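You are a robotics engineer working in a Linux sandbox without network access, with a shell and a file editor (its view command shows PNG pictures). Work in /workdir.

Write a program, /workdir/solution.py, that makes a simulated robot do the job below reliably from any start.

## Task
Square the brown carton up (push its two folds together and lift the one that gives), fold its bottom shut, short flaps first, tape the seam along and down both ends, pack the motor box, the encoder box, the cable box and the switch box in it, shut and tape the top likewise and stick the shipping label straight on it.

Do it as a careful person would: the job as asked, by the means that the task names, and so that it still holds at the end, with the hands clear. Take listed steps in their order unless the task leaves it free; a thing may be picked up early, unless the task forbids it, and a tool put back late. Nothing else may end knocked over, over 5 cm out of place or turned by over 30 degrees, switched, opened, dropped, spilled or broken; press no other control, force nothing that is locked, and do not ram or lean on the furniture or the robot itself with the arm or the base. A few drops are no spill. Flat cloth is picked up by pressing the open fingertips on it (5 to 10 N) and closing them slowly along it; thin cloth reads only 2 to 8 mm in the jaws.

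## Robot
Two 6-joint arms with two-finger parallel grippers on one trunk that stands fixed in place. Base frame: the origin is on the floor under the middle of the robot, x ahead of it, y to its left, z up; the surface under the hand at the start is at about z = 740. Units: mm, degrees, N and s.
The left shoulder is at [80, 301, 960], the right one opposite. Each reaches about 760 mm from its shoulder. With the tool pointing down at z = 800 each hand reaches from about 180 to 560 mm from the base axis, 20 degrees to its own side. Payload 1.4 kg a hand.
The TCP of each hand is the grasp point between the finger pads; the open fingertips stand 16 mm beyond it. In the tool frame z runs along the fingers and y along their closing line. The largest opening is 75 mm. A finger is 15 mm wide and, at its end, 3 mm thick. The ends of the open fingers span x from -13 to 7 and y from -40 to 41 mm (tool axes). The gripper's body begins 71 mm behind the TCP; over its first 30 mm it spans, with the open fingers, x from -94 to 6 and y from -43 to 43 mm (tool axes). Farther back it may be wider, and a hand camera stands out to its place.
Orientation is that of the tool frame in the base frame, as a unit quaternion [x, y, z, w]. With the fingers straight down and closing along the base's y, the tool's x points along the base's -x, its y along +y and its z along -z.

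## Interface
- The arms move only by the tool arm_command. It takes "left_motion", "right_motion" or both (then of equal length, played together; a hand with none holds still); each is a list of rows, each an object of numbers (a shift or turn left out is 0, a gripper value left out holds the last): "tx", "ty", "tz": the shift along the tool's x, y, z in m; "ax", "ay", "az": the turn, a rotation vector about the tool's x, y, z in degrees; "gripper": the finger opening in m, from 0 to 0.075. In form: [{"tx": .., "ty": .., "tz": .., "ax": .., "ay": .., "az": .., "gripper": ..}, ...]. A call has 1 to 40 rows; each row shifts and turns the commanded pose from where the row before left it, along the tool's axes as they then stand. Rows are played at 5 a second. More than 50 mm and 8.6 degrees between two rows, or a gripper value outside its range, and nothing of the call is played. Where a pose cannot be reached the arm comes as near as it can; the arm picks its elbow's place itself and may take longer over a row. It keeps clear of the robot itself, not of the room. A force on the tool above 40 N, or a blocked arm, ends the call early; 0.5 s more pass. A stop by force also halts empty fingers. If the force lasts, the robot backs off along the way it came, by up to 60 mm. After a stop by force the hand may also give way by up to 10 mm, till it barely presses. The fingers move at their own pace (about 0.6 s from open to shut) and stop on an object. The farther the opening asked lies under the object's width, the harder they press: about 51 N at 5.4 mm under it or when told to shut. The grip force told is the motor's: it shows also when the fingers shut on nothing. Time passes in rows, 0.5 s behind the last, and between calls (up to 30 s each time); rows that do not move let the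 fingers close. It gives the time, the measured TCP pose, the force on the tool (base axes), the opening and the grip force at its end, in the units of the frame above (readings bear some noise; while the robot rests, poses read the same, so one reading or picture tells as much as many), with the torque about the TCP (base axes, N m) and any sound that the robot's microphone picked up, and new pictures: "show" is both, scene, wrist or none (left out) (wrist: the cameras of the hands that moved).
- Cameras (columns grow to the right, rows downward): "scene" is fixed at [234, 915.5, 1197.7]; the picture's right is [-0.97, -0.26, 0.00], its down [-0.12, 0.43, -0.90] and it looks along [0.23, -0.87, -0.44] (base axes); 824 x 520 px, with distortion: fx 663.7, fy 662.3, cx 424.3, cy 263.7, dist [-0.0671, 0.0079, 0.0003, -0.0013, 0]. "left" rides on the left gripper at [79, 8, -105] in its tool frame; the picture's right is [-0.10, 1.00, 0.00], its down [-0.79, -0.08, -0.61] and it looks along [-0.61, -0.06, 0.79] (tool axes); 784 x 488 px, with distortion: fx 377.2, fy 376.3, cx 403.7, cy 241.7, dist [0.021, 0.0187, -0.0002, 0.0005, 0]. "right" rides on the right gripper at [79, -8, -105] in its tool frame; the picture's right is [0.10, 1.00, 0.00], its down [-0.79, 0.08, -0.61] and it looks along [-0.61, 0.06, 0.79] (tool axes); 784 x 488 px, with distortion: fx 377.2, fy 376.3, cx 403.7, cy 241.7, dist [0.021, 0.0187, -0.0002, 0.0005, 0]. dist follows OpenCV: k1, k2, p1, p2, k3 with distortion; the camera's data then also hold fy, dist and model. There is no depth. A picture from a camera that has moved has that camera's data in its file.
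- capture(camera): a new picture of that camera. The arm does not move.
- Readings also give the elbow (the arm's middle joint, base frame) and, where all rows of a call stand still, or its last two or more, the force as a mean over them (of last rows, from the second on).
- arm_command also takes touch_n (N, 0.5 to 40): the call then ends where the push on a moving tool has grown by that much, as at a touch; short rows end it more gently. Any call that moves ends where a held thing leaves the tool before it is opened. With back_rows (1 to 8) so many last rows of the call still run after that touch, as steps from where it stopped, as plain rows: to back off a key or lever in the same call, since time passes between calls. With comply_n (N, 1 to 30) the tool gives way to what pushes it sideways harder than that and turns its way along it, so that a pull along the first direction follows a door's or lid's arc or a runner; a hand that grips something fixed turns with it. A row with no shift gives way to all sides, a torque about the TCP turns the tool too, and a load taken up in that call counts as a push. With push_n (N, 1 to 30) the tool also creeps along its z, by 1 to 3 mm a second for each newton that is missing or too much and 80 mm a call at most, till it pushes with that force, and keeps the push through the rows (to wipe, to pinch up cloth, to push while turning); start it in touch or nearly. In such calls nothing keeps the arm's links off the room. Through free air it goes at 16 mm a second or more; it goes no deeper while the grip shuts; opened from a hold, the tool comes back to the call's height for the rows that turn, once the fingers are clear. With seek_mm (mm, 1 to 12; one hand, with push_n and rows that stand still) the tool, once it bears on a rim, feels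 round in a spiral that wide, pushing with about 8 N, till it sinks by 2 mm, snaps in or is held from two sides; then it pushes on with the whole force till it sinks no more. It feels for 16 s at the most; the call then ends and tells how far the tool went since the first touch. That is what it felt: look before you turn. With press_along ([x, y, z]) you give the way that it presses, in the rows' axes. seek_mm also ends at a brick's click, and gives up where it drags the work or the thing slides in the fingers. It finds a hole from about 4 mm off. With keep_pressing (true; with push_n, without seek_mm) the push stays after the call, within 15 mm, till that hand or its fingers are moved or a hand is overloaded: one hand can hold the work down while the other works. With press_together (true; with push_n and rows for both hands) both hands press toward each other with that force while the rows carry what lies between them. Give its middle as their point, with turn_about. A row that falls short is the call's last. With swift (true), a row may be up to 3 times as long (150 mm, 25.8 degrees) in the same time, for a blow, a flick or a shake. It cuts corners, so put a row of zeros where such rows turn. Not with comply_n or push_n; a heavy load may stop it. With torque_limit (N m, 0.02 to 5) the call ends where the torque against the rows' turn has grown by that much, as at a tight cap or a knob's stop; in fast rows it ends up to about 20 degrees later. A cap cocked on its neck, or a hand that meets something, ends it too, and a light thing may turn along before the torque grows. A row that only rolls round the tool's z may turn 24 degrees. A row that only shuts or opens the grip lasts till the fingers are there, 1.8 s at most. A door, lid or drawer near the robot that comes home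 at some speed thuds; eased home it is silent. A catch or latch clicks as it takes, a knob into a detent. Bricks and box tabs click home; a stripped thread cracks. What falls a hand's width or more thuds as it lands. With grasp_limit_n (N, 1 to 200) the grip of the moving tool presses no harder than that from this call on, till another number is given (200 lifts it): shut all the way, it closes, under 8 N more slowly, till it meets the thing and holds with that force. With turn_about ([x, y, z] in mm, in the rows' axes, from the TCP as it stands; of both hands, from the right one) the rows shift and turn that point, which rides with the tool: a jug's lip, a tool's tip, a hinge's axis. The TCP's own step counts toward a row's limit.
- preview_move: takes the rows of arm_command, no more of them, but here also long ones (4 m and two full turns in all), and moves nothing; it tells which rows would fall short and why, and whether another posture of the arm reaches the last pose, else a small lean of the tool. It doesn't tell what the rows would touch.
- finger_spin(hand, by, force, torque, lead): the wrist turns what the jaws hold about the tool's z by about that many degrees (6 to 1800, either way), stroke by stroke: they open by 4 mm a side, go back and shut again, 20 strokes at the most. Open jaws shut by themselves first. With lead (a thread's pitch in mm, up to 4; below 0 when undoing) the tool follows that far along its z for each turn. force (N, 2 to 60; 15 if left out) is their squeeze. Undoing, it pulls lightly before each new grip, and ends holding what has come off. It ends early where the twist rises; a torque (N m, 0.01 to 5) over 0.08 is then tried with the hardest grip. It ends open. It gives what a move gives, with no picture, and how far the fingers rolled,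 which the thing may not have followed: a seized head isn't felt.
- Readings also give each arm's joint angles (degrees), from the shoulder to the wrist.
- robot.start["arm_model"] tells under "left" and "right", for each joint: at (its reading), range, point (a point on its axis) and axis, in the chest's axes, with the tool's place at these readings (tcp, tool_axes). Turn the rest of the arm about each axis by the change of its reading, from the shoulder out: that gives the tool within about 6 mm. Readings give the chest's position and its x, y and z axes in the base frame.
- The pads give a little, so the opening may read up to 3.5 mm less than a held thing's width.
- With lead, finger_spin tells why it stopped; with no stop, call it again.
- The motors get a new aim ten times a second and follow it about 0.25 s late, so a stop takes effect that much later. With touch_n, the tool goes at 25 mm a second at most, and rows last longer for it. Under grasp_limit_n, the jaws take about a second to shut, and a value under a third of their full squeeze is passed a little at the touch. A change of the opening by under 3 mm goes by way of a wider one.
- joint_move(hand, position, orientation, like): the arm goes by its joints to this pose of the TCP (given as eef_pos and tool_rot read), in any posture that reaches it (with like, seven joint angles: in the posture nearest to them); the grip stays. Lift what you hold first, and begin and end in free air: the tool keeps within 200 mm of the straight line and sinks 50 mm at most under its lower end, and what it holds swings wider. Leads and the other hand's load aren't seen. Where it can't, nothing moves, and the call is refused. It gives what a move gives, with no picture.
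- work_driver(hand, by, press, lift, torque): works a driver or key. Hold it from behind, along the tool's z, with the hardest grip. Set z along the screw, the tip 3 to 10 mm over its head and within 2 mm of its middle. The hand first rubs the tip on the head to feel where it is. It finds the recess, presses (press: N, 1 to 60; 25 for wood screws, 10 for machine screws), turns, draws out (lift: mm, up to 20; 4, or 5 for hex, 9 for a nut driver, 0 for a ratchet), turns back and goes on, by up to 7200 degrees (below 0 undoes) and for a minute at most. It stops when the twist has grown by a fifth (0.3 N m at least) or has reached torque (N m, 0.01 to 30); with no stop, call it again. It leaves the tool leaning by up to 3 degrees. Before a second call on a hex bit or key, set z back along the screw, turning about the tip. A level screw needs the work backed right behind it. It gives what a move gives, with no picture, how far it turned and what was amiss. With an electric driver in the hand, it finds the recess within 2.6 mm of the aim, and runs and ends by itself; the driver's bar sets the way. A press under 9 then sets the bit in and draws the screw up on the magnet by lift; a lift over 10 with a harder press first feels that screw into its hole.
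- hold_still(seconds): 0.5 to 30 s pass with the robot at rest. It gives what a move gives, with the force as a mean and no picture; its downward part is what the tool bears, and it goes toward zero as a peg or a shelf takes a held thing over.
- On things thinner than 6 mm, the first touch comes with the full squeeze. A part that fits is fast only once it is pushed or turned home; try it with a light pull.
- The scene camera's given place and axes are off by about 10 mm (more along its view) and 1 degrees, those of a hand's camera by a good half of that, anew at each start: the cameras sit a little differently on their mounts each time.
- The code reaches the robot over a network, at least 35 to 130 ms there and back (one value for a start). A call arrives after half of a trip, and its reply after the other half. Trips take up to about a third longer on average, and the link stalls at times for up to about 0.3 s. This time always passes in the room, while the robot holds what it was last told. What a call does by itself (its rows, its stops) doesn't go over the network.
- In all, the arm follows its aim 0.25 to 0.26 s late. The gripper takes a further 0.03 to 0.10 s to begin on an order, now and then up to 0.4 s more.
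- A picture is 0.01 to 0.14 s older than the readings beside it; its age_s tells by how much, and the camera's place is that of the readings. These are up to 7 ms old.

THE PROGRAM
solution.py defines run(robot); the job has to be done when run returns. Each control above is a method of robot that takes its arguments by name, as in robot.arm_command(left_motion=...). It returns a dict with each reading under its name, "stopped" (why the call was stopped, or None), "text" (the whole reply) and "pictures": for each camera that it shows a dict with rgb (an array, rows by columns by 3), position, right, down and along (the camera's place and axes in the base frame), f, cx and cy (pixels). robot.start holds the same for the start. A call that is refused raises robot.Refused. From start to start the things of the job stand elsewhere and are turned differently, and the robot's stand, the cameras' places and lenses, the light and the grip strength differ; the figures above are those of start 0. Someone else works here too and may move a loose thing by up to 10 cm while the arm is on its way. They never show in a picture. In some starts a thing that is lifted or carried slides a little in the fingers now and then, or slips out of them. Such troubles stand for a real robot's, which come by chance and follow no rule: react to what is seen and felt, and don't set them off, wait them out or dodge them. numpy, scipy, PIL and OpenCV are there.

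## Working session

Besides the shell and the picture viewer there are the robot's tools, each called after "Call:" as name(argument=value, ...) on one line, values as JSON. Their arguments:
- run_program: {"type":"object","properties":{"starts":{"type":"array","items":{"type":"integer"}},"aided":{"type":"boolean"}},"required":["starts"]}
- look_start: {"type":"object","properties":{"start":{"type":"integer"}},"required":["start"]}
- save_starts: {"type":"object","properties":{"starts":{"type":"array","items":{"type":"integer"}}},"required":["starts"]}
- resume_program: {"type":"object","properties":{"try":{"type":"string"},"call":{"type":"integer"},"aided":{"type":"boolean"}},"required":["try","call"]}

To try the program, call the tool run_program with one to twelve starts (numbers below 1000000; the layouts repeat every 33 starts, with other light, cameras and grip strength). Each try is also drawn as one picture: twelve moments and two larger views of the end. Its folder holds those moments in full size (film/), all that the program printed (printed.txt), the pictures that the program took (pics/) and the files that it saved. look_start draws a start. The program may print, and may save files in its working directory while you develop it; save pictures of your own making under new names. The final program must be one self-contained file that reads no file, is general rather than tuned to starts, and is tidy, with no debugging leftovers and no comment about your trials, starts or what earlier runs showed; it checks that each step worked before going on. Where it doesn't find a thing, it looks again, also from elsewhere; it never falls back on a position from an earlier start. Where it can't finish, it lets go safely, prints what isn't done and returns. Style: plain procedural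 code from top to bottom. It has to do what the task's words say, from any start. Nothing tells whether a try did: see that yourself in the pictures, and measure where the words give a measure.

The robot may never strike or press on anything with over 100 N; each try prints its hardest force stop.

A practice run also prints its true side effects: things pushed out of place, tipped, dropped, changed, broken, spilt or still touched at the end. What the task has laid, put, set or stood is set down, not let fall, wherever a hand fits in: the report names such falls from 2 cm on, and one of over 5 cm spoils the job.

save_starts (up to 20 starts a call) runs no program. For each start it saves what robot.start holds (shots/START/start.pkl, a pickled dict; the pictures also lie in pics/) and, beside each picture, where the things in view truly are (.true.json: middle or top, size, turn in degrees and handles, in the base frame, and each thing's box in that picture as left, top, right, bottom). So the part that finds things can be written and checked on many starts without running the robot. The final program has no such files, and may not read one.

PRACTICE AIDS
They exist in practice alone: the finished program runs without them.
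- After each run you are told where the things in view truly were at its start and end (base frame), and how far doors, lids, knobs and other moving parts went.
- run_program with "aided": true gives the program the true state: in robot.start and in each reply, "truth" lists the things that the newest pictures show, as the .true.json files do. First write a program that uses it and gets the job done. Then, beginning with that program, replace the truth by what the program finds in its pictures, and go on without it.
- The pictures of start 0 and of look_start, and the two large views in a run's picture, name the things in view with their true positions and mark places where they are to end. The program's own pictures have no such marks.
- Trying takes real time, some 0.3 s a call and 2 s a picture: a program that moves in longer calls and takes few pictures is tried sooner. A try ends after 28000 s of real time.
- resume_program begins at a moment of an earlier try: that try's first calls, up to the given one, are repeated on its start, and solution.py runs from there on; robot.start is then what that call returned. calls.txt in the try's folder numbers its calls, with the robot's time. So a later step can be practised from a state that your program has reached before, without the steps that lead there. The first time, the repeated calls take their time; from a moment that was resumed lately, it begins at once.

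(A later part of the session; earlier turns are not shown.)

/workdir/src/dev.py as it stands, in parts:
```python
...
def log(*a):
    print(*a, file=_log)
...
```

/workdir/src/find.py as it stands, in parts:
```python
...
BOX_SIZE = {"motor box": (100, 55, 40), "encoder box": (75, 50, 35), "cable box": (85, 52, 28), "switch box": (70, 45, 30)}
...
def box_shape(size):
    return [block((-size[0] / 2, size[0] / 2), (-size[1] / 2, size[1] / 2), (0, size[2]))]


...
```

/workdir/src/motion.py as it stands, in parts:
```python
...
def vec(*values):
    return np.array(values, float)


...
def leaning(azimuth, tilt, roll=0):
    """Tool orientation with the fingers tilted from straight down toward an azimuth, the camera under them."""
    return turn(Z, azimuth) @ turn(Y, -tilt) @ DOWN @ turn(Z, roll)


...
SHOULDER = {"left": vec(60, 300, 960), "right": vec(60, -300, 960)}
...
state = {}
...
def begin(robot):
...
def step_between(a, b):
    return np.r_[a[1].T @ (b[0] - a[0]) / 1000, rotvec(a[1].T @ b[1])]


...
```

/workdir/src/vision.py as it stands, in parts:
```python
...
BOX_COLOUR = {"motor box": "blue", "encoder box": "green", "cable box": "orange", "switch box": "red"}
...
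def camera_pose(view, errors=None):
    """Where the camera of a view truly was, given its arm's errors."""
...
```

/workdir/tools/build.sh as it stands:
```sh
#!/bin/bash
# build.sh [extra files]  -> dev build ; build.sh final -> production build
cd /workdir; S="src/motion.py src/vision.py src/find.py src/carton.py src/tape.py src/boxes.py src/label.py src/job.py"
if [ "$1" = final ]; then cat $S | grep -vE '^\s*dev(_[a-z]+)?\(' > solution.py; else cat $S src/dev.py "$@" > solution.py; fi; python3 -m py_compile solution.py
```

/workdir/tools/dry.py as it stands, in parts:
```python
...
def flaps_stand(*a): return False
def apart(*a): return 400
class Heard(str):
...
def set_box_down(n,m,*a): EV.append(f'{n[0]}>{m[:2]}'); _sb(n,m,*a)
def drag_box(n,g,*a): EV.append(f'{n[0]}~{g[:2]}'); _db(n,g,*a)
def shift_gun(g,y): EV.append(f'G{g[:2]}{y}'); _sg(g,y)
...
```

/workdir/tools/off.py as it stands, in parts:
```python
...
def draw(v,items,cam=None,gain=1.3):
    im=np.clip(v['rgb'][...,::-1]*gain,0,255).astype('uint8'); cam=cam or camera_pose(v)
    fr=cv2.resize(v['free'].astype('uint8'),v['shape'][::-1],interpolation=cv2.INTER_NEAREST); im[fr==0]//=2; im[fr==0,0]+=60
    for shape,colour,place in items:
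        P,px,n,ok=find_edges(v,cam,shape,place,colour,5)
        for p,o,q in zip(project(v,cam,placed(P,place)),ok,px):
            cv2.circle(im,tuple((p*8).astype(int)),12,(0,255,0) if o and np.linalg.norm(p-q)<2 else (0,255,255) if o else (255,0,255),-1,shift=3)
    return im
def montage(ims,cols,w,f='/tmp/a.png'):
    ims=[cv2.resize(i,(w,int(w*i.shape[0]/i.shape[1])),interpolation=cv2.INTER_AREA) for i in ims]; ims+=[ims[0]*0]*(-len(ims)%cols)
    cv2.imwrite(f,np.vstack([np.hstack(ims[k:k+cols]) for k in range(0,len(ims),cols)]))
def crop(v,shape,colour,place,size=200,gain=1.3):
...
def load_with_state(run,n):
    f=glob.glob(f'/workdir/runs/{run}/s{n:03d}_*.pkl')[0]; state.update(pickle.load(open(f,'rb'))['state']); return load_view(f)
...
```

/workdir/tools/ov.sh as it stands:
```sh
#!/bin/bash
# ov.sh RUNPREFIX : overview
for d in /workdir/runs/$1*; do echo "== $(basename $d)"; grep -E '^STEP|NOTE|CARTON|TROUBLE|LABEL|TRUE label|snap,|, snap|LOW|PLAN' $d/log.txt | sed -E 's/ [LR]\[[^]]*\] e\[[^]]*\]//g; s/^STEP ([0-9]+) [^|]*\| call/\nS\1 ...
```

Call:
run_program(starts=[6,23], aided=true)

```text
start 6: the program ran to its end; ended at 698 s after 394 calls; force stops 3, the hardest at 40 N; side effects: none; picture: runs/092_start6/film.png
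truly, at the start (base frame, mm): brown carton middle [500.0, 53.0, 742.0], turned -94.0 degrees; motor box middle [495.0, 327.0, 760.0], turned -90.0 degrees; brown carton inside top [455.0, 57.0, 828.0], turned -94.0 degrees; encoder box middle [765.0, 400.0, 757.0], turned 33.0 degrees; cable box middle [651.0, 413.0, 754.0], turned -29.0 degrees; switch box middle [602.0, 273.0, 755.0], turned 14.0 degrees; shipping label middle [795.0, -330.0, 815.0], turned -52.0 degrees; brown carton back bottom flap middle [393.0, -109.0, 752.0], turned to 0.0 degrees (shut 90.0, open 0.0); brown carton right bottom flap middle [395.0, -144.0, 745.0], turned to -0.0 degrees (shut 90.0, open 0.0); brown carton front bottom flap middle [406.0, 61.0, 742.0], turned to 0.0 degrees (shut 90.0, open 0.0); brown carton left bottom flap middle [413.0, 95.0, 749.0], turned to 0.0 degrees (shut 90.0, open 0.0); brown carton back wall middle [487.0, -116.0, 752.0], turned to 178.0 degrees (shut 90.0, open 0.0); brown carton right wall middle [484.0, -151.0, 745.0], turned to 2.0 degrees (shut 90.0, open 0.0); tennis ball middle [494.0, 485.0, 777.0], turned -101.0 degrees; brown carton left wall middle [502.0, 89.0, 749.0], turned to 2.0 degrees (shut 90.0, open 0.0); white dish middle [494.0, 485.0, 751.0], turned -101.0 degrees
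truly, at the end (base frame, mm): brown carton middle [500.0, 23.0, 792.0], turned -91.0 degrees; motor box middle [384.0, -31.0, 767.0], turned 91.0 degrees; encoder box middle [728.0, 448.0, 757.0], turned 34.0 degrees; shipping label middle [795.0, -330.0, 815.0], turned -52.0 degrees; brown carton right top flap middle [411.0, -99.0, 882.0], turned to 1.4 degrees (shut 90.0, open 0.0); leaflet middle [789.0, 91.0, 873.0], turned -90.0 degrees; brown carton right wall middle [411.0, -100.0, 792.0], turned to 87.9 degrees (shut 90.0, open 0.0); red tape gun middle [528.0, -371.0, 769.0], turned 54.0 degrees; brown carton back top flap middle [326.0, 20.0, 886.0], turned to 0.3 degrees (shut 90.0, open 0.0); brown carton left wall middle [415.0, 143.0, 792.0], turned to 87.9 degrees (shut 90.0, open 0.0); brown carton left top flap middle [415.0, 143.0, 882.0], turned to 0.7 degrees (shut 90.0, open 0.0); brown carton back wall middle [326.0, 20.0, 792.0], turned to 92.1 degrees (shut 90.0, open 0.0); brown carton left bottom flap middle [416.0, 100.0, 746.0], turned to 89.9 degrees (shut 90.0, open 0.0); brown carton front top flap middle [499.0, 23.0, 886.0], turned to 0.4 degrees (shut 90.0, open 0.0)
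truly, parts that move: brown carton back bottom flap turns from 90 (shut) to 0 (open) degrees: 0 at the start, -0.1 to 90.4 on the way, 90.2 at the end; brown carton right bottom flap turns from 90 (shut) to 0 (open) degrees: -0 at the start, -0 to 153.6 on the way, 89.9 at the end; brown carton front bottom flap turns from 90 (shut) to 0 (open) degrees: 0 at the start, -0.1 to 90.4 on the way, 90.2 at the end; brown carton left bottom flap turns from 90 (shut) to 0 (open) degrees: 0 at the start, 0 to 154.5 on the way, 89.9 at the end; brown carton back wall turns from 90 (shut) to 0 (open) degrees: 178 at the start, 45 to 178 on the way, 92.1 at the end; brown carton right wall turns from 90 (shut) to 0 (open) degrees: 2 at the start, 2 to 135 on the way, 87.9 at the end; brown carton left wall turns from 90 (shut) to 0 (open) degrees: 2 at the start, 2 to 135 on the way, 87.9 at the end; brown carton right top flap turns from 90 (shut) to 0 (open) degrees: -0 at the start, -0 to 2.5 on the way, 1.4 at the end
Trouble: a move was stopped: stopped in row 7 (left hand): the force on the tool passed its limit at 40 N (the readings are from after the stop); the commanded pose is now the measured one.
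Trouble: the encoder box cannot be taken up.
Trouble: a move was stopped: stopped in row 8 (left hand): the force on the tool passed its limit at 40 N (the readings are from after the stop); the commanded pose is now the measured one.
Trouble: a move was stopped: stopped in row 3 (left hand): the force on the tool passed its limit at 40 N (the readings are from after the stop); the commanded pose is now the measured one.
Not done: packing the encoder box; packing the cable box; packing the switch box; folding the short top flaps; shutting and taping the top; putting the tape gun back; sliding the carton back; taking the label; laying it on the carton; pressing it down; clearing the hands.

start 23: the program ran to its end; ended at 538 s after 297 calls; force stops 0; side effects: none; picture: runs/092_start23/film.png
truly, at the start (base frame, mm): brown carton middle [462.0, -75.0, 742.0], turned -129.0 degrees; motor box middle [296.0, 283.0, 760.0], turned -160.0 degrees; brown carton inside top [427.0, -47.0, 828.0], turned -129.0 degrees; encoder box middle [436.0, 169.0, 757.0], turned 157.0 degrees; cable box middle [413.0, 280.0, 754.0], turned 124.0 degrees; switch box middle [576.0, 335.0, 755.0], turned -81.0 degrees; shipping label middle [659.0, -389.0, 815.0], turned -107.0 degrees; red tape gun middle [430.0, -420.0, 769.0], turned 13.0 degrees; brown carton left bottom flap middle [415.0, 9.0, 749.0], turned to 0.0 degrees (shut 90.0, open 0.0); brown carton right top flap middle [402.0, -291.0, 745.0], turned to -0.0 degrees (shut 90.0, open 0.0); brown carton front bottom flap middle [389.0, -16.0, 742.0], turned to 0.0 degrees (shut 90.0, open 0.0); brown carton right wall middle [332.0, -234.0, 745.0], turned to 2.0 degrees (shut 90.0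, open 0.0); brown carton back top flap middle [427.0, -266.0, 752.0], turned to 0.0 degrees (shut 90.0, open 0.0); brown carton back wall middle [354.0, -207.0, 752.0], turned to 178.0 degrees (shut 90.0, open 0.0); brown carton right bottom flap middle [263.0, -177.0, 745.0], turned to -0.0 degrees (shut 90.0, open 0.0); brown carton left wall middle [484.0, -48.0, 749.0], turned to 2.0 degrees (shut 90.0, open 0.0)
truly, at the end (base frame, mm): brown carton middle [480.0, 21.0, 792.0], turned -89.0 degrees; motor box middle [302.0, 298.0, 760.0], turned -179.0 degrees; encoder box middle [525.0, 420.0, 757.0], turned -179.0 degrees; cable box middle [278.0, 399.0, 754.0], turned 90.0 degrees; switch box middle [576.0, 335.0, 755.0], turned -81.0 degrees; shipping label middle [659.0, -389.0, 815.0], turned -107.0 degrees; brown carton left top flap middle [392.0, 140.0, 882.0], turned to 1.5 degrees (shut 90.0, open 0.0); brown carton right top flap middle [395.0, -102.0, 882.0], turned to 0.0 degrees (shut 90.0, open 0.0); tennis ball middle [398.0, 454.0, 777.0], turned -81.0 degrees; brown carton left wall middle [392.0, 142.0, 792.0], turned to 89.8 degrees (shut 90.0, open 0.0); red tape gun middle [455.0, -455.0, 769.0], turned 56.0 degrees; white dish middle [398.0, 454.0, 751.0], turned -81.0 degrees; brown carton back top flap middle [307.0, 19.0, 886.0], turned to 1.0 degrees (shut 90.0, open 0.0); brown carton right wall middle [394.0, -102.0, 792.0], turned to 89.8 degrees (shut 90.0, open 0.0); brown carton left bottom flap middle [393.0, 98.0, 747.0], turned to 92.4 degrees (shut 90.0, open 0.0); brown carton front top flap middle [481.0, 21.0, 886.0], turned to -0.5 degrees (shut 90.0, open 0.0)
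truly, parts that move: brown carton left bottom flap turns from 90 (shut) to 0 (open) degrees: 0 at the start, 0 to 151.7 on the way, 92.4 at the end; brown carton right top flap turns from 90 (shut) to 0 (open) degrees: -0 at the start, -0 to -0 on the way, 0 at the end; brown carton front bottom flap turns from 90 (shut) to 0 (open) degrees: 0 at the start, 0 to 90.6 on the way, 90.4 at the end; brown carton right wall turns from 90 (shut) to 0 (open) degrees: 2 at the start, 2 to 135 on the way, 89.8 at the end; brown carton back top flap turns from 90 (shut) to 0 (open) degrees: 0 at the start, 0 to 1.1 on the way, 1 at the end; brown carton back wall turns from 90 (shut) to 0 (open) degrees: 178 at the start, 45 to 178 on the way, 90.2 at the end; brown carton right bottom flap turns from 90 (shut) to 0 (open) degrees: -0 at the start, -0 to 156.5 on the way, 92.5 at the end; brown carton left wall turns from 90 (shut) to 0 (open) degrees: 2 at the start, 2 to 135 on the way, 89.8 at the end
Trouble: an arm could not go where it was sent.
Trouble: an arm could not go where it was sent.
Trouble: an arm could not go where it was sent.
Trouble: an arm could not go where it was sent.
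Not done: packing the motor box; packing the encoder box; packing the cable box; packing the switch box; folding the short top flaps; shutting and taping the top; putting the tape gun back; sliding the carton back; taking the label; laying it on the carton; pressing it down; clearing the hands.
```

```bash
cd /workdir; sed -i 's/^def apart(\*a): return 400/def apart(*a): return 390/' tools/dry.py; tools/ov.sh 092 520; grep -h -A1 -E 'snap s[0-9]+_(turned|down|26)' runs/092_*/log.txt | grep TRUE | cut -c1-60
```

```text
== 092_start23
;S0 # 0 t=0.0 rt=0
S1 # 37 t=43.9 rt=93; still there [-1.8 -4.8 -0.7] 0.97 0.83; gun width 21.8
S2 # 73 t=102.6 rt=176; C[ 406.1 -142.9] -128.7 err u 3.0 v -0.7 yaw 0.3; C[402.6 -36.5] -86.5 err u 0.8 v 0.6 yaw -0.5; still there [-0.3 -3.2 1.6] 0.88 0.99; apart 413.81 416.0; cracked 21 382.57; apart 283.39 292; C[393.6 37. ] -84.5 err u -0.7 v -2.6 yaw 1.5
S3 # 106 t=167.6 rt=268; apart 247.75 248; apart 247.36 248; C[391.6 24.8] -88.8 err u -5.5 v -0.4 yaw 1.2
S4 # 117 t=197.3 rt=313; C[390.5 22.5] -88.5 err u -1.2 v -0.4 yaw 1.5; flaps open 0.02
S5 # 126 t=214.6 rt=344; apart 252.56 252; slid 253.01; C[404.1 -14.9] -37.5 err u -0.3 v 0.6 yaw -1.5; held flaps -4.58 -0.59; C[404.1 -9.3] -32.6 err u -3.9 v 0.7 yaw 1.4; still there [ 1. -2.1 -0.2] 0.87 0.93; gun width 21.8; C[406.7 -13.1] -35.3 err u 0.1 v 1.3 yaw -1.3; flaps half shut 0.02
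S6 # 183 t=349.7 rt=604; apart 253.41 252; slid 252.88; C[403.6 26.9] -88.4 err u -6.2 v -0.4 yaw 1.6
S7 # 190 t=369.6 rt=637; apart 248.83 248; apart 247.13 248; C[380.1 20.7] -88.0 err u -1.1 v -1.9 yaw 1.0
S8 # 201 t=399.2 rt=684; apart 248.43 248; apart 246.96 248; C[393.2 24. ] -88.5 err u -4.8 v 0.3 yaw 0.5
S9 # 212 t=428.9 rt=733; PLAN look_from_above 0.0s gap -10 l:platform ends 35 l:left shoulder, -10 l:platform; TROUBLE OutOfReach('an arm could not go where it was sent') ['pack:2010', 'pick_box:1613', 'move:284', 'play:2159', 'play:269']; C[393.2 21.5] -88.5 err u -2.3 v 0.2 yaw 0.5; PLAN look_from_above 0.5s gap -11 l:platform ends 20 l:motor box, -11 l:platform; PLAN look_from 0.5s gap -11 l:platform ends -11 l:platform, 27 l:left shoulder; TROUBLE OutOfReach('an arm could not go where it was sent') ['pack:2010'

== 092_start6
;S0 # 0 t=0.0 rt=0
S1 # 37 t=41.5 rt=95; still there [-1.1 -0.9 -0.9] 0.97 0.95; gun width 21.8
S2 # 63 t=82.9 rt=152; C[492.7 -34.9] -94.7 ; C[446. -34.7] -89.7 ; still there [ 2.9 -0.2 1.2] 0.86 0.99; apart 413.9 416.0; cracked 21 382.67; apart 285.22 292; C[439.6 36.4] -90.1 err u 3.6 v -0.4 yaw -0.1
S3 # 96 t=144.7 rt=240; LOW MARGIN right -0.4 [381.2 -89.9 838.2] [ 9.3 47. 148.8 -85.7 52.1 95.3]; apart 249.64 248; apart 248.87 248; C[424.2 25.6] -89.2 err u -3.8 v 3.3 yaw 0.8
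S4 # 107 t=173.3 rt=282; C[423.6 24.6] -89.1 err u 1.1 v 1.7 yaw 0.9; flaps open 0.03
S5 # 116 t=189.7 rt=309; apart 254.48 252; slid 252.39; C[400. -9.8] -35.0 err u -0.7 v 2.0 yaw -1.0; held flaps -2.37 -1.53; C[402.9 -6.7] -32.4 err u -0.8 v 3.3 yaw -0.4; still there [ 1.1 -1.9 -0.3] 0.84 0.93; gun width 21.8; C[403. -10.3] -34.1 err u 1.2 v 0.4 yaw -2.1; flaps half shut 0.03
S6 # 173 t=320.7 rt=559; apart 251.96 252; slid 254.1; C[435. 24.2] -88.9 err u -0.8 v 2.0 yaw 0.1
S7 # 180 t=340.5 rt=592; apart 250.44 248; apart 248.82 248; C[402.9 16.3] -90.6 err u 3.6 v 1.9 yaw -0.6
S8 # 191 t=369.2 rt=639; apart 250.33 248; apart 248.62 248; C[424. 20.1] -90.2 err u 1.8 v 2.0 yaw -0.2
S9 # 202 t=397.4 rt=685
S10 # 216 t=420.9 rt=719; C[415.2 20.6] -90.5 err u 0.8 v 2.2 yaw 0.5; TROUBLE Failed('a move was stopped: stopped in row 7 (left hand): the force on the tool passed its limit at 40 N (the readings are from after the stop); the commanded pose is now the measured one') ['pack:2009', 'move_a_box:1716', 'bring_nearer:1705', 'drag_box:1660', 'move:284', 'play:2159']; C[414.8 19.3] -90.9 err u 2.1 v 1.9 yaw 0.1; TROUBLE Failed('the encoder box cannot be taken up') ['pack:2013']; C[414.5 18.9] -91.0 err u 2.4 v 1.5 yaw 0

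   TRUE c[396.0, 47.0, 742.0] yaw-87.0 tilt0 bato=0 frto=0 l
   TRUE c[303.0, 25.0, 896.0] yaw-90.0 tilt96 babo=0 frbo=0 
   TRUE c[305.0, 22.0, 883.0] yaw-90.0 tilt92 babo=0 frbo=0 
   TRUE c[401.0, 20.0, 925.0] yaw-90.0 tilt169 babo=90 frbo=
   TRUE c[401.0, 20.0, 921.0] yaw-90.0 tilt171 babo=90 frbo=
   TRUE c[472.0, 21.0, 793.0] yaw-90.0 tilt80 bato=1 frbo=90
   TRUE c[482.0, 20.0, 792.0] yaw-90.0 tilt90 bato=1 frbo=90
   TRUE c[446.0, 51.0, 742.0] yaw-89.0 tilt0 babo=0 bato=0 l
   TRUE c[333.0, 31.0, 893.0] yaw-91.0 tilt95 babo=0 bato=0 
   TRUE c[335.0, 27.0, 880.0] yaw-90.0 tilt91 babo=0 bato=8 
   TRUE c[428.0, 22.0, 925.0] yaw-90.0 tilt170 babo=90 bato=
   TRUE c[429.0, 23.0, 921.0] yaw-90.0 tilt170 babo=90 bato=
   TRUE c[506.0, 26.0, 798.0] yaw-91.0 tilt85 babo=90 bato=0
   TRUE c[511.0, 25.0, 793.0] yaw-91.0 tilt90 babo=90 bato=0
```

```bash
cd /workdir; sed -n '/^STEP 10/,$p' runs/092_start6/log.txt | grep -v '^snap' | cut -c1-170 | head -48; echo; sed -n '/^STEP 9/,$p' runs/092_start23/log.txt | grep -v '^snap' | cut -c1-400 | head -12
```

```text
STEP 10 packing the encoder box | call 216 t=420.9 rt=719 cpu=31
#217 t=423.1 look_from L[ 309.7  230.9 1062.5] e[-1.8  1.   3.6] F[ 0.1 -1.8  0. ] w74.6 R[ 306.9 -193.2 1056.3] e[-3.6 -2.3 -0.3] F[ 0.5 -0.3 -0.3] w75.0 
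   FIT card [415.2  20.6 -90.5] sd [0.4 0.6 0.3] share 0.81 views 2
   CARTON open at the top [415.2  20.6] -90.5 err u 0.8 v 2.2 yaw 0.5
   TRUE c[500.0, 23.0, 792.0] yaw-91.0 tilt90 babo=90 bato=0 frto=0 lebo=90 leto=1 lewa=88 ribo=90 rito=1
#220 t=426.1 pack R[ 288.2 -330.5 1041.3] e[-1.8 -0.5  1.3] F[2.2 0.5 2.1] w75.0 
#221 t=429.6 look_from_above L[589.5 401.3 859.2] e[-1.1  0.9  4.4] F[3.  0.2 0.3] w74.6 
   FIT orange [644.7 415.1 152.6] sd [0.9 0.5 0.9] share 0.98 views 1
   BOX cable box [644.7 415.1] 153 true ([651.0, 413.0, 754.0], -29.0, 0)
#223 t=431.4 drag_box L[649.1 420.3 823.6] e[1.5 0.8 6.3] F[-1.7 -0.4 -0.1] w0.0 
#224 t=433.9 drag_box L[645.4 418.2 777.3] e[39.5  7.2 42.8] F[2.9 1.4 4.5] w0.0 
#225 t=438.1 drag_box L[440.2 297.4 780.8] e[21.7  7.7 14.4] F[3.7 1.  5.3] w0.0 
#226 t=439.5 drag_box L[455.9 299.5 818.3] e[-1.6  1.4 -0.4] F[-0.7 -0.2 -1.9] w0.0 
   BOX cable box [445.8 292.3] 153 true ([439.0, 292.0, 754.0], -41.0, 0)
#227 t=440.9 look_from L[374.5 289.1 931.1] e[-0.5  2.1  0.3] F[2.1 0.2 0.1] w75.0 
   FIT orange [439.6 292.4 -41.6] sd [0.6 0.5 1. ] share 1.00 views 1
   BOX cable box [439.6 292.4] -42 true ([439.0, 292.0, 754.0], -41.0, 0)
#229 t=444.0 look_from_above L[678.9 380.4 837.8] e[-1.2  0.5  4.2] F[ 0.8 -0.1  1.9] w75.0 
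   FIT green [753.6 403.3 255.8] sd [1.3 1.5 4.1] share 0.36 views 1
#231 t=446.8 look_from L[625.3 372.1 888.6] e[-1.   2.4  3.1] F[-8.9 -0.8 -0.6] w75.0 
   FIT green [760.8 401.6  28.5] sd [1.2 0.6 1.4] share 0.82 views 1
   BOX encoder box [760.8 401.6] 29 true ([765.0, 400.0, 757.0], 33.0, 0)
#233 t=449.3 drag_box L[755.9 400.9 819.6] e[-4.1  1.6  0.1] F[-4.4 -0.4  1.9] w0.0 
#234 t=452.3 drag_box L[756.4 401.3 775.7] e[42.9  8.5 71.9] F[-0.6  0.1  5.8] w0.0 
#235 t=456.4 drag_box L[488.2 328.1 754.6] e[-0.8  3.8 -1.7] F[ 5.3  0.3 -1.9] w0.0 
#236 t=458.0 drag_box L[538.7 333.5 821.2] e[-4.3  1.  -4. ] F[-0.3  0.7 -0.2] w0.0 
   BOX encoder box [534.5 333.3] 29 true ([764.0, 400.0, 757.0], 33.0, 0)
#237 t=460.0 look_from L[462.7 323.7 929.4] e[-1.7  2.1 -1.4] F[-2.7  0.7 -2.5] w75.0 
   FIT green [743.8 406.5 124.8] sd [3.5 1.7 6.8] share 0.75 views 1
   FIT green [758.7 403.6  39.3] sd [2.8 1.8 6.1] share 0.65 views 1
   FIT green [745.1 402.   72.8] sd [ 4.8  2.1 16.2] share 0.59 views 1
   BOX encoder box [758.7 403.6] 39 true ([764.0, 400.0, 757.0], 33.0, 0)
#239 t=463.0 look_from_above L[675.  386.9 840.9] e[ 1.2 -0.2  5.6] F[ 0.8 -0.2  0.6] w75.0 
   FIT green [753.5 406.3  86.3] sd [1.3 0.6 2.7] share 0.38 views 1
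#241 t=465.6 look_from L[618.2 376.2 890.5] e[-0.9  0.1  4.9] F[1.1 0.6 0.8] w75.0 
   FIT green [761. 402.  29.] sd [1.2 0.7 1.5] share 0.82 views 1
   BOX encoder box [761. 402.] 29 true ([764.0, 400.0, 757.0], 33.0, 0)
#243 t=468.2 look_from_above L[673.5 388.7 830.3] e[-2.1  3.1 -4.4] F[ 3.3  1.1 -1. ] w75.0 
   FIT green [766.5 401.1  33. ] sd [0.7 0.5 1.3] share 0.57 views 1
   BOX encoder box [766.5 401.1] 33 true ([764.0, 400.0, 757.0], 33.0, 0)
#245 t=469.7 drag_box L[764.9 398.2 824.3] e[-0.7 -0.2  5.1] F[-8.4 -0.5  1. ] w0.0 
#246 t=472.9 drag_box L[762.  399.1 775.7] e[42.7  7.  73.8] F[0.1 0.7 6.2] w0.0 
#247 t=477.1 drag_box L[483.2 334.8 755.6] e[-1.2  4.1 -1.8] F[ 4.4 -0.5 -0.6] w0.0 
#248 t=478.6 drag_box L[536.  339.1 822.3] e[-2.1  0.5 -2.9] F[-0.1 -0.7 -2.1] w0.0 
   BOX encoder box [529.2 339.8] 33 true ([764.0, 400.0, 757.0], 33.0, 0)
#249 t=480.6 look_from L[458.6 327.8 929.5] e[-0.7  0.6 -1.3] F[ 4.2 -0.3  1.1] w74.4 
   FIT green [758.  406.7  51.8] sd [2.9 2.  8.9] share 0.82 views 1
   BOX encoder box [758.  406.7] 52 true ([764.0, 400.0, 757.0], 33.0, 0)

STEP 9 packing the motor box | call 212 t=428.9 rt=733 cpu=33
#215 t=432.1 pack R[ 291.3 -330.  1039.8] e[ 1.3 -0.  -0.2] F[-0.5  1.  -2.1] w74.9 
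   PLAN look_from_above 0.0s gap -10 l:platform ends 35 l:left shoulder, -10 l:platform
#216 t=435.5 look_from_above L[293.4 282.6 840.9] e[ 1.3 -2.4  2.8] F[ 0.4 -0.4  1.9] w75.0 
   FIT blue [286.1 284.3  18.1] sd [0.7 0.4 0.7] share 0.90 views 1
   BOX motor box [286.1 284.3] 18 true ([296.0, 283.0, 760.0], -160.0, 0)
#218 t=436.8 pick_box L[296.8 286.4 813.7] e[ 1.2 -1.   2.7] F[-1.4 -1.4  0.2] w75.0 
#219 t=437.9 pick_box L[296.8 286.3 801.7] e[ 1.3 -1.1 35.7] F[-0.7 -0.6  1.2] w75.0 left hand out of reach, approached as far as the arm can: row 2 (row 2: the arm would meet the robot's body; short by 15.0 mm and 0.0 degrees)
   TROUBLE OutOfReach('an arm could not go where it was sent') ['pack:2010', 'pick_box:1613', 'move:284', 'play:2159', 'play:269']
   TRUE c[480.0, 21.0, 792.0] yaw-89.0 tilt90 babo=90 bato=1 frbo=90 lebo=92 leto=2 lewa=90 rito=0
#221 t=439.1 get_clear L[282.3 283.6 830.5] e[-3.2  0.9 -3.2] F[ 0.3  1.1 -2.1] w75.0 R[ 282.8 -335.9 1072.8] e[ 1.1 -0.7  0.3] F[-1.5  0.3 -2.9] w74.9 
#222 t=440.3 get_clear L[271.6 279.5 897.2] e[-2.6  0.4 -3.5] F[-0.2  1.7 -1.9] w75.0 R[ 283.2 -336.  1072.9] e[ 1.6 -0.8  0.4] F[ 0.   0.7 -0.3] w74.9 
```

```bash
cd /workdir; sed -n '/^STEP 10/,$p' runs/092_start6/log.txt | grep -E 'drag_box L|true|TROUB' | sed -n '17,60p' | cut -c1-150; cat > /tmp/t6.py <<'E'
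import sys
Ls=sys.argv[1:]; sys.argv=sys.argv[:1]
s=open('/workdir/tools/dry.py').read()
s=s.replace("EV.append(f'{n[0]}~{g[:2]}')","EV.append(f'{n[0]}~{g[:2]}r{a[0]}d{np.hypot(*(state[\"room\"][n][0]-SHOULDER[\"left\"])[:2]):.0f}')")
sys.argv+=Ls
exec(s)
E
python3 /tmp/t6.py 2 4 6 8 13 16 20 26 27 30 32 | grep -oE '^[0-9]+ |[a-z]~[^]]*\]r-?[0-9]+d[0-9]+' | tr '\n' ' '
```

```text
#245 t=469.7 drag_box L[764.9 398.2 824.3] e[-0.7 -0.2  5.1] F[-8.4 -0.5  1. ] w0.0 
#246 t=472.9 drag_box L[762.  399.1 775.7] e[42.7  7.  73.8] F[0.1 0.7 6.2] w0.0 
#247 t=477.1 drag_box L[483.2 334.8 755.6] e[-1.2  4.1 -1.8] F[ 4.4 -0.5 -0.6] w0.0 
#248 t=478.6 drag_box L[536.  339.1 822.3] e[-2.1  0.5 -2.9] F[-0.1 -0.7 -2.1] w0.0 
   BOX encoder box [529.2 339.8] 33 true ([764.0, 400.0, 757.0], 33.0, 0)
   BOX encoder box [758.  406.7] 52 true ([764.0, 400.0, 757.0], 33.0, 0)
   BOX encoder box [770.5 402.4] 36 true ([764.0, 400.0, 757.0], 33.0, 0)
   BOX encoder box [770.9 400.2] 34 true ([764.0, 400.0, 757.0], 33.0, 0)
#255 t=489.6 drag_box L[767.4 398.8 822.1] e[-2.5  1.4  3. ] F[-7.2 -0.7  1.2] w0.0 
#256 t=492.6 drag_box L[764.7 397.4 775.1] e[41.1  6.  74.5] F[ 1.6 -0.2  5.5] w0.0 
#257 t=496.8 drag_box L[491.8 335.2 754. ] e[-0.3  4.1 -1.2] F[ 3.5  0.2 -1. ] w0.0 
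#258 t=498.4 drag_box L[544.6 339.4 820.8] e[-2.6  0.4 -4.3] F[ 3.7  1.5 -1.5] w0.0 
   BOX encoder box [538.7 340.2] 34 true ([763.0, 400.0, 757.0], 33.0, 0)
   BOX encoder box [759.3 403.5] 39 true ([763.0, 400.0, 757.0], 33.0, 0)
   BOX encoder box [763.5 404.7] 33 true ([763.0, 400.0, 757.0], 33.0, 0)
#263 t=505.1 drag_box L[762.8 399.2 823.3] e[ 0.1 -2.7  3.9] F[-7.1  0.7  1.4] w0.0 
#264 t=508.1 drag_box L[759.4 400.9 775.3] e[43.1  5.5 72.5] F[0.5 0.1 5.9] w0.0 
#265 t=510.0 drag_box L[686.7 387.  760.5] e[203.6  54.9   2.7] F[-3.4 -0.4  1.7] w0.0 stops so far: 1, the hardest at 40 N ; stopped in row 7 (left h
   TROUBLE Failed('a move was stopped: stopped in row 7 (left hand): the force on the tool passed its limit at 40 N (the readings are from after the s
   BOX encoder box [746.7 410.8] 40 true ([763.0, 400.0, 757.0], 33.0, 0)
   BOX encoder box [754.6 387.3] 19 true ([763.0, 400.0, 757.0], 33.0, 0)
   BOX encoder box [761.  399.4] 27 true ([763.0, 400.0, 757.0], 33.0, 0)
   BOX encoder box [759.4 401.2] 28 true ([763.0, 400.0, 757.0], 33.0, 0)
#290 t=543.4 drag_box L[756.9 399.9 819.6] e[-1.8  1.3  0.1] F[-5.8 -0.7  1.1] w0.0 stops so far: 1, the hardest at 40 N
#291 t=546.4 drag_box L[755.8 397.9 775.8] e[43.7  5.7 71.6] F[-2.3 -0.6  7. ] w0.0 stops so far: 1, the hardest at 40 N
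#292 t=550.6 drag_box L[486.5 328.2 754.8] e[ 2.  -0.  -2.6] F[ 5.7  0.4 -2.5] w0.0 stops so far: 1, the hardest at 40 N
#293 t=552.1 drag_box L[534.2 334.1 819.5] e[-3.8 -2.2 -5.7] F[ 0.7 -0.4 -1.9] w0.0 stops so far: 1, the hardest at 40 N
   BOX encoder box [529.1 337.3] 28 true ([763.0, 400.0, 757.0], 33.0, 0)
   BOX encoder box [741.6 406.3] 125 true ([763.0, 400.0, 757.0], 33.0, 0)
   BOX encoder box [743.8 389.6] 29 true ([763.0, 400.0, 757.0], 33.0, 0)
   BOX encoder box [759.6 401.6] 28 true ([763.0, 400.0, 757.0], 33.0, 0)
   BOX encoder box [767.8 400.9] 36 true ([763.0, 400.0, 757.0], 33.0, 0)
#304 t=568.8 drag_box L[766.1 395.8 821.1] e[-0.8 -2.3  1.9] F[-7.4 -1.1  1.6] w0.0 stops so far: 1, the hardest at 40 N
#305 t=571.7 drag_box L[764.1 396.1 775.1] e[43.5  4.2 73.6] F[ 2.  -0.4  4.5] w0.0 stops so far: 1, the hardest at 40 N
#306 t=575.9 drag_box L[483.2 331.5 754. ] e[-0.1  1.1 -3.7] F[ 1.8  0.7 -0.5] w0.0 stops so far: 1, the hardest at 40 N
#307 t=577.5 drag_box L[535.4 337.1 822.9] e[-1.4 -1.1 -2.3] F[ 4.4 -0.5 -1.3] w0.0 stops so far: 1, the hardest at 40 N
   BOX encoder box [527.8 339.5] 36 true ([763.0, 400.0, 757.0], 33.0, 0)
   BOX encoder box [738.1 401.3] 87 true ([763.0, 400.0, 757.0], 33.0, 0)
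   BOX encoder box [691.4 390. ] 34 true ([763.0, 400.0, 757.0], 33.0, 0)
   TROUBLE Failed('the encoder box cannot be taken up') ['pack:2013']
   BOX encoder box [709.6 374.1] 36 true ([763.0, 400.0, 757.0], 33.0, 0)
   BOX encoder box [760.4 402.9] 36 true ([763.0, 400.0, 757.0], 33.0, 0)
   BOX encoder box [764.6 401.5] 33 true ([763.0, 400.0, 757.0], 33.0, 0)
#332 t=608.3 drag_box L[763.2 397.1 820.3] e[-0.5 -1.7  1. ] F[-7.1 -1.6  1.2] w0.0 stops so far: 1, the hardest at 40 N
2  s~[641.  91.]r50d673 4  c~[604. 295.]r0d586 6  e~[720. 322.]r90d712 c~[465. 306.]r0d602 e~[599. 392.]r50d660 8  c~[622. 140.]r0d620 c~[622. 205.]r0d585 c~[559. 268.]r0d570 13  s~[676.  84.]r50d692 16  e~[442. 357.]r0d616 s~[519. 392.]r50d708 20  e~[436. 324.]r0d614 26  s~[463. 304.]r0d638 27  s~[562. 165.]r50d673 30  s~[401. 336.]r0d557 32  s~[424. 312.]r0d563 
```

```bash
cd /workdir; cat tools/off.py | head -60; ls runs/092_start23/ | grep lookfromabove | grep png | head; ls runs/092_start6/ | grep lookfromabove | grep png | head -5; grep -E 'FIT calib' runs/092_*/log.txt | cut -c1-420; grep -h ' BOX' runs/092_start23/log.txt | head -12
```

```text
"""offline access to saved views"""
import sys,pickle,numpy as np,os,glob,json,time
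os.chdir('/tmp')
G=globals(); exec(open('/workdir/solution.py').read(),G)
def load_view(f):
    d=pickle.load(open(f,'rb')); side=f[:-4].split('_')[-1]; shot=dict(d['cam'],rgb=cv2.imread(f[:-4]+'.png')[...,::-1].copy())
    state['reading']=d['reading']; G['picture']=lambda c:shot
    if side not in state['mount']:
        p,R=pose_for(side,read_joints(side)); p=p-state['errors'][side][SEAT]; state['mount'][side]=R.T@(shot['position']-p),R.T@camera_axes(shot)
    v=snapshot(side); v['rgb']=shot['rgb']; v['file']=f; v['truth']={t['name']:t for t in d['truth'] or []}; return v
def reset():
    state.update(aim={},sent={},room={},mount={},load=dict.fromkeys(SIDES),errors={s:np.zeros(16) for s in SIDES},carried={s:[] for s in SIDES},greys={s:[] for s in SIDES})
reset()
def load_run(run,pat='cal'):
    return [load_view(f) for f in sorted(glob.glob(f'/workdir/runs/{run}/s*_{pat}_*.pkl')) if 'scene' not in f]
def all_truth(V):
    T={}
    for v in V: T.update(v['truth'])
    return T
def draw(v,items,cam=None,gain=1.3):
    im=np.clip(v['rgb'][...,::-1]*gain,0,255).astype('uint8'); cam=cam or camera_pose(v)
    fr=cv2.resize(v['free'].astype('uint8'),v['shape'][::-1],interpolation=cv2.INTER_NEAREST); im[fr==0]//=2; im[fr==0,0]+=60
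    for shape,colour,place in items:
        P,px,n,ok=find_edges(v,cam,shape,place,colour,5)
        for p,o,q in zip(project(v,cam,placed(P,place)),ok,px):
            cv2.circle(im,tuple((p*8).astype(int)),12,(0,255,0) if o and np.linalg.norm(p-q)<2 else (0,255,255) if o else (255,0,255),-1,shift=3)
    return im
def montage(ims,cols,w,f='/tmp/a.png'):
    ims=[cv2.resize(i,(w,int(w*i.shape[0]/i.shape[1])),interpolation=cv2.INTER_AREA) for i in ims]; ims+=[ims[0]*0]*(-len(ims)%cols)
    cv2.imwrite(f,np.vstack([np.hstack(ims[k:k+cols]) for k in range(0,len(ims),cols)]))
def crop(v,shape,colour,place,size=200,gain=1.3):
    cam=camera_pose(v); px=project(v,cam,placed(np.concatenate(shape),place)); c=(px.min(0)+px.max(0))/2; h=max((px.max(0)-px.min(0)).max()*.65,20); k=size/(2*h)
    im=np.clip(v['rgb'][...,::-1]*gain,0,255).astype('uint8'); fr=cv2.resize(v['free'].astype('uint8'),v['shape'][::-1],interpolation=cv2.INTER_NEAREST); im[fr==0]//=2; im[fr==0,0]+=60
    M=np.array([[k,0,-k*(c[0]-h)],[0,k,-k*(c[1]-h)]]); im=cv2.warpAffine(im,M,(size,size),flags=cv2.INTER_LINEAR); m=cv2.warpAffine(layer(v,colour)[0],M,(size,size))/255
    cv2.drawContours(im,cv2.findContours((m>.5).astype('uint8'),cv2.RETR_LIST,cv2.CHAIN_APPROX_NONE)[0],-1,(255,255,0),1)
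    P,q,n,ok=find_edges(v,cam,shape,place,colour,5)
    for p,o,e in zip(project(v,cam,placed(P,place)) if len(P) else [],ok,q):
        cv2.circle(im,tuple((M@np.r_[p,1]*8).astype(int)),12,(0,255,0) if o and np.linalg.norm(p-e)<3 else (0,255,255) if o else (255,0,255),-1,shift=3)
    cv2.putText(im,os.path.basename(v['file'])[1:3]+v['side'][0],(2,12),0,.4,(255,255,255),1)
    return im
def load_with_state(run,n):
    f=glob.glob(f'/workdir/runs/{run}/s{n:03d}_*.pkl')[0]; state.update(pickle.load(open(f,'rb'))['state']); return load_view(f)
dev_fit=lambda *a:None
s030_lookfromabove_left.png
s031_lookfromabove_left.png
s068_lookfromabove_left.png
s072_lookfromabove_left.png
s073_lookfromabove_left.png
s078_lookfromabove_left.png
s082_lookfromabove_left.png
s083_lookfromabove_left.png
s030_lookfromabove_left.png
s067_lookfromabove_left.png
s070_lookfromabove_left.png
s072_lookfromabove_left.png
s075_lookfromabove_left.png
runs/092_start23/log.txt:   FIT calibration [ 406.4 -141.8 -128.9   -0.3   -1.2    1.3    2.2    0.2    0.1   -0.2    2.4   -1.7   -0.4    2.9    7.3  -10.2   -0.1   -0.7   -0.2    0.2   -0.3    0.4   -3.     0.4   -1.8    0.2   -2.4   -0.8
runs/092_start6/log.txt:   FIT calibration [494.  -34.  -94.3  -0.2  -0.4   1.3   2.8  -0.2   0.6  -0.7   2.7   1.4  -0.6  -0.9   1.8 -10.4   0.4  -0.4   0.2  -0.2  -0.8   0.4   2.8   0.4  -3.    0.7  -2.7  -0.7  -0.7   9.8  -5.5  -7.6   0.2
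   BOX motor box [293.8 285.5] 19 true ([296.0, 283.0, 760.0], -160.0, 0)
   BOX encoder box [436.  171.9] -23 true ([436.0, 169.0, 757.0], 157.0, 0)
   BOX cable box [412.4 282.3] 124 true ([413.0, 280.0, 754.0], 124.0, 0)
   BOX switch box [573.  335.8] 101 true ([576.0, 335.0, 755.0], -81.0, 0)
   BOX cable box [413.5 283.5] 123 true ([413.0, 280.0, 754.0], 124.0, 0)
   BOX cable box [275. 400.] -90 true ([278.0, 399.0, 754.0], 90.0, 0)
   BOX encoder box [434.7 171.8] -24 true ([436.0, 169.0, 757.0], 157.0, 0)
   BOX encoder box [525. 425.] 0 true ([525.0, 420.0, 757.0], -179.0, 0)
   BOX motor box [286.1 284.3] 18 true ([296.0, 283.0, 760.0], -160.0, 0)
   BOX motor box [291.9 284.9] 19 true ([296.0, 283.0, 760.0], -160.0, 0)
   BOX motor box [300. 225.] 0 true ([305.0, 223.0, 760.0], -179.0, 0)
   BOX motor box [303.5 224.3] 179 true ([305.0, 223.0, 760.0], -179.0, 0)
```

```bash
cd /workdir; cat > /tmp/v1.py <<'E'
exec(open('/workdir/tools/off.py').read())
ims=[]
for run,n,name in (('092_start23',68,'motor box'),('092_start6',67,'cable box'),('092_start6',70,'encoder box'),('092_start6',73,'encoder box')):
    try: v=load_with_state(run,n)
    except Exception as e: print(run,n,e); continue
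    t=v['truth'][name]; pl=(*t['centre'][:2],t['yaw'])
    ims+=[cv2.resize(draw(v,[]),(400,250)),cv2.copyMakeBorder(crop(v,box_shape(BOX_SIZE[name]),BOX_COLOUR[name],pl,250),0,0,0,150,0)]
    print(v['file'],camera_pose(v)[0])
montage(ims,4,400)
E
python3 /tmp/v1.py
```

```text
/workdir/runs/092_start23/s068_lookfromabove_left.pkl [169.2 255.1 902.8]
/workdir/runs/092_start6/s067_lookfromabove_left.pkl [246.1 361.2 908.8]
/workdir/runs/092_start6/s070_lookfromabove_left.pkl [454.4 386.  888.6]
/workdir/runs/092_start6/s073_findbox_left.pkl [503.2 364.2 955.5]
```

View /tmp/a.png

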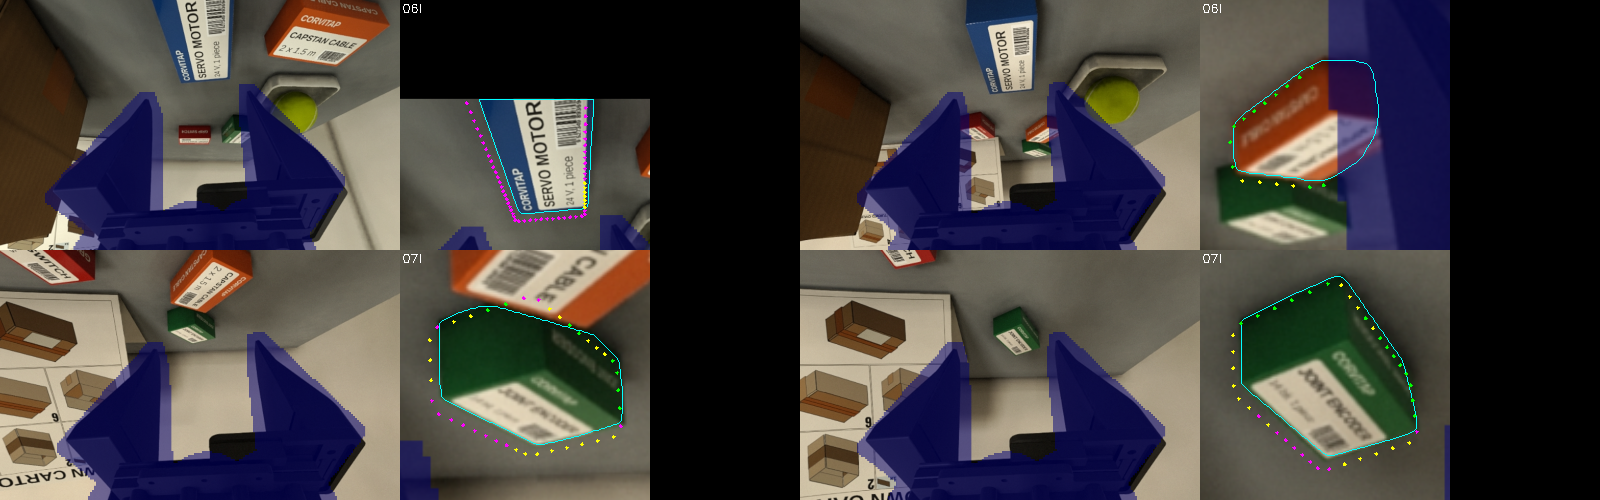

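```bash
cd /workdir; grep -E 'out of reach|TROUBLE|PLAN| BOX' runs/092_start23/log.txt | tail -22 | sed -E 's/approached as far as the arm can//; s/ F\[[^]]*\]//' | cut -c1-230
```

```text
   PLAN look_from_above 0.0s gap -10 l:platform ends 35 l:left shoulder, -10 l:platform
   BOX motor box [286.1 284.3] 18 true ([296.0, 283.0, 760.0], -160.0, 0)
#219 t=437.9 pick_box L[296.8 286.3 801.7] e[ 1.3 -1.1 35.7] w75.0 left hand out of reach, : row 2 (row 2: the arm would meet the robot's body; short by 15.0 mm and 0.0 degrees)
   TROUBLE OutOfReach('an arm could not go where it was sent') ['pack:2010', 'pick_box:1613', 'move:284', 'play:2159', 'play:269']
   BOX motor box [291.9 284.9] 19 true ([296.0, 283.0, 760.0], -160.0, 0)
   BOX motor box [300. 225.] 0 true ([305.0, 223.0, 760.0], -179.0, 0)
   PLAN look_from_above 0.5s gap -11 l:platform ends 20 l:motor box, -11 l:platform
   PLAN look_from 0.5s gap -11 l:platform ends -11 l:platform, 27 l:left shoulder
   BOX motor box [303.5 224.3] 179 true ([305.0, 223.0, 760.0], -179.0, 0)
#247 t=476.3 pick_box L[314.1 224.7 797.6] e[ 0.6  0.5 31.6] w74.7 left hand out of reach, : row 2 (row 2: the arm would meet the robot's body; short by 16.0 mm and 0.0 degrees)
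   TROUBLE OutOfReach('an arm could not go where it was sent') ['pack:2010', 'pick_box:1613', 'move:284', 'play:2159', 'play:269']
   PLAN look_from_above 0.5s gap -8 l:platform ends 33 l:left shoulder, -8 l:platform
   BOX motor box [295.2 226.9] 179 true ([305.0, 223.0, 760.0], -179.0, 0)
#263 t=496.1 pick_box L[306.2 226.8 801. ] e[ 1. -0. 35.] w74.7 left hand out of reach, : row 1 (row 1: the arm would meet the robot's body; short by 4.0 mm and 0.0 degrees)
   TROUBLE OutOfReach('an arm could not go where it was sent') ['pack:2010', 'pick_box:1613', 'move:284', 'play:2159', 'play:269']
   BOX motor box [302.4 225.4] 180 true ([305.0, 223.0, 760.0], -179.0, 0)
   BOX motor box [300. 300.] 0 true ([302.0, 298.0, 760.0], -179.0, 0)
   PLAN look_from_above 0.4s gap -11 l:platform ends 20 l:motor box, -11 l:platform
   BOX motor box [292.7 300.5] -1 true ([302.0, 298.0, 760.0], -179.0, 0)
#289 t=529.8 pick_box L[302.7 300.4 800.9] e[-0.   0.1 34.9] w74.7 left hand out of reach, : row 1 (row 1: the arm would meet the robot's body; short by 5.0 mm and 0.0 degrees)
   TROUBLE OutOfReach('an arm could not go where it was sent') ['pack:2010', 'pick_box:1613', 'move:284', 'play:2159', 'play:269']
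#292 t=532.2 get_clear L[279.3 300.6 887.4] e[  0.2  -0.  -12.5] w74.7 R[ 280.8 -334.3 1071.6] e[ 0.  -0.1 -1.3] F[-0.7  0.6 -1.7] w74.9 left hand out of reach, : row 3 (row 3: the arm would meet the robot's body; short by 10.0 mm
```

```bash
cd /workdir; cat > exp/q2.py <<'E'
import re
def run(robot):
    begin(robot); R=state['robot'].r; out=[]
    def probe(side,poses):
        rows=[]; a=state['sent'][side]
        for b in poses:
            rows.append(dict(zip(("tx","ty","tz","ax","ay","az"),map(float,step_between(a,b))))); a=b
        t=R.preview_move(**{side+'_motion':rows})['text']
        return t
    first=True
    for y in (250,100):
      for z in (766,820,880):
        for az,tilt,roll in ((0,0,0),(0,15,0),(0,28,0),(0,45,0),(-45,28,0),(-90,28,0),(45,28,0),(90,28,0),(0,28,90),(0,28,-90),(0,45,90),(0,-14,0),(0,-26,0),(90,0,0)):
            if y==100 and z!=766: continue
            poses=[(vec(x,y,z),leaning(az,tilt,roll)) for x in range(400,160,-6)]
            t=probe('left',poses)
            if first: log(t); first=False
            out.append((y,z,az,tilt,roll,t))
    pickle.dump(out,open('probe.pkl','wb'))
E
tools/build.sh exp/q2.py
```

```text
(no output)
```

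Call:
run_program(starts=[23], aided=true)

```text
start 23: the program ran to its end; ended at 7 s after 56 calls; force stops 0; side effects: none; picture: runs/093_start23/film.png
truly, at the start (base frame, mm): brown carton middle [462.0, -75.0, 742.0], turned -129.0 degrees; motor box middle [296.0, 283.0, 760.0], turned -160.0 degrees; brown carton inside top [427.0, -47.0, 828.0], turned -129.0 degrees; encoder box middle [436.0, 169.0, 757.0], turned 157.0 degrees; cable box middle [413.0, 280.0, 754.0], turned 124.0 degrees; switch box middle [576.0, 335.0, 755.0], turned -81.0 degrees; shipping label middle [659.0, -389.0, 815.0], turned -107.0 degrees; red tape gun middle [430.0, -420.0, 769.0], turned 13.0 degrees; brown carton left bottom flap middle [415.0, 9.0, 749.0], turned to 0.0 degrees (shut 90.0, open 0.0); brown carton right top flap middle [402.0, -291.0, 745.0], turned to -0.0 degrees (shut 90.0, open 0.0); brown carton front bottom flap middle [389.0, -16.0, 742.0], turned to 0.0 degrees (shut 90.0, open 0.0); brown carton right wall middle [332.0, -234.0, 745.0], turned to 2.0 degrees (shut 90.0, open 0.0); brown carton back top flap middle [427.0, -266.0, 752.0], turned to 0.0 degrees (shut 90.0, open 0.0); brown carton back wall middle [354.0, -207.0, 752.0], turned to 178.0 degrees (shut 90.0, open 0.0); brown carton right bottom flap middle [263.0, -177.0, 745.0], turned to -0.0 degrees (shut 90.0, open 0.0); brown carton left wall middle [484.0, -48.0, 749.0], turned to 2.0 degrees (shut 90.0, open 0.0)
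truly, at the end (base frame, mm): brown carton middle [462.0, -75.0, 742.0], turned -129.0 degrees; motor box middle [296.0, 283.0, 760.0], turned -160.0 degrees; brown carton inside top [427.0, -47.0, 828.0], turned -129.0 degrees; encoder box middle [436.0, 169.0, 757.0], turned 157.0 degrees; cable box middle [413.0, 280.0, 754.0], turned 124.0 degrees; switch box middle [576.0, 335.0, 755.0], turned -81.0 degrees; shipping label middle [659.0, -389.0, 815.0], turned -107.0 degrees; red tape gun middle [430.0, -420.0, 769.0], turned 13.0 degrees; brown carton left bottom flap middle [415.0, 9.0, 749.0], turned to 0.0 degrees (shut 90.0, open 0.0); brown carton right top flap middle [402.0, -291.0, 745.0], turned to -0.0 degrees (shut 90.0, open 0.0); brown carton front bottom flap middle [389.0, -16.0, 742.0], turned to 0.0 degrees (shut 90.0, open 0.0); brown carton right wall middle [332.0, -234.0, 745.0], turned to 2.0 degrees (shut 90.0, open 0.0); brown carton back top flap middle [427.0, -266.0, 752.0], turned to 0.0 degrees (shut 90.0, open 0.0); brown carton back wall middle [354.0, -207.0, 752.0], turned to 178.0 degrees (shut 90.0, open 0.0); brown carton right bottom flap middle [263.0, -177.0, 745.0], turned to -0.0 degrees (shut 90.0, open 0.0); brown carton left wall middle [484.0, -48.0, 749.0], turned to 2.0 degrees (shut 90.0, open 0.0)
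truly, parts that move: brown carton left bottom flap turns from 90 (shut) to 0 (open) degrees: 0 at the start, 0 to 0 on the way, 0 at the end; brown carton right top flap turns from 90 (shut) to 0 (open) degrees: -0 at the start, -0 to -0 on the way, -0 at the end; brown carton front bottom flap turns from 90 (shut) to 0 (open) degrees: 0 at the start, 0 to 0 on the way, 0 at the end; brown carton right wall turns from 90 (shut) to 0 (open) degrees: 2 at the start, 2 to 2 on the way, 2 at the end; brown carton back top flap turns from 90 (shut) to 0 (open) degrees: 0 at the start, 0 to 0 on the way, 0 at the end; brown carton back wall turns from 90 (shut) to 0 (open) degrees: 178 at the start, 178 to 178 on the way, 178 at the end; brown carton right bottom flap turns from 90 (shut) to 0 (open) degrees: -0 at the start, -0 to -0 on the way, -0 at the end; brown carton left wall turns from 90 (shut) to 0 (open) degrees: 2 at the start, 2 to 2 on the way, 2 at the end
```

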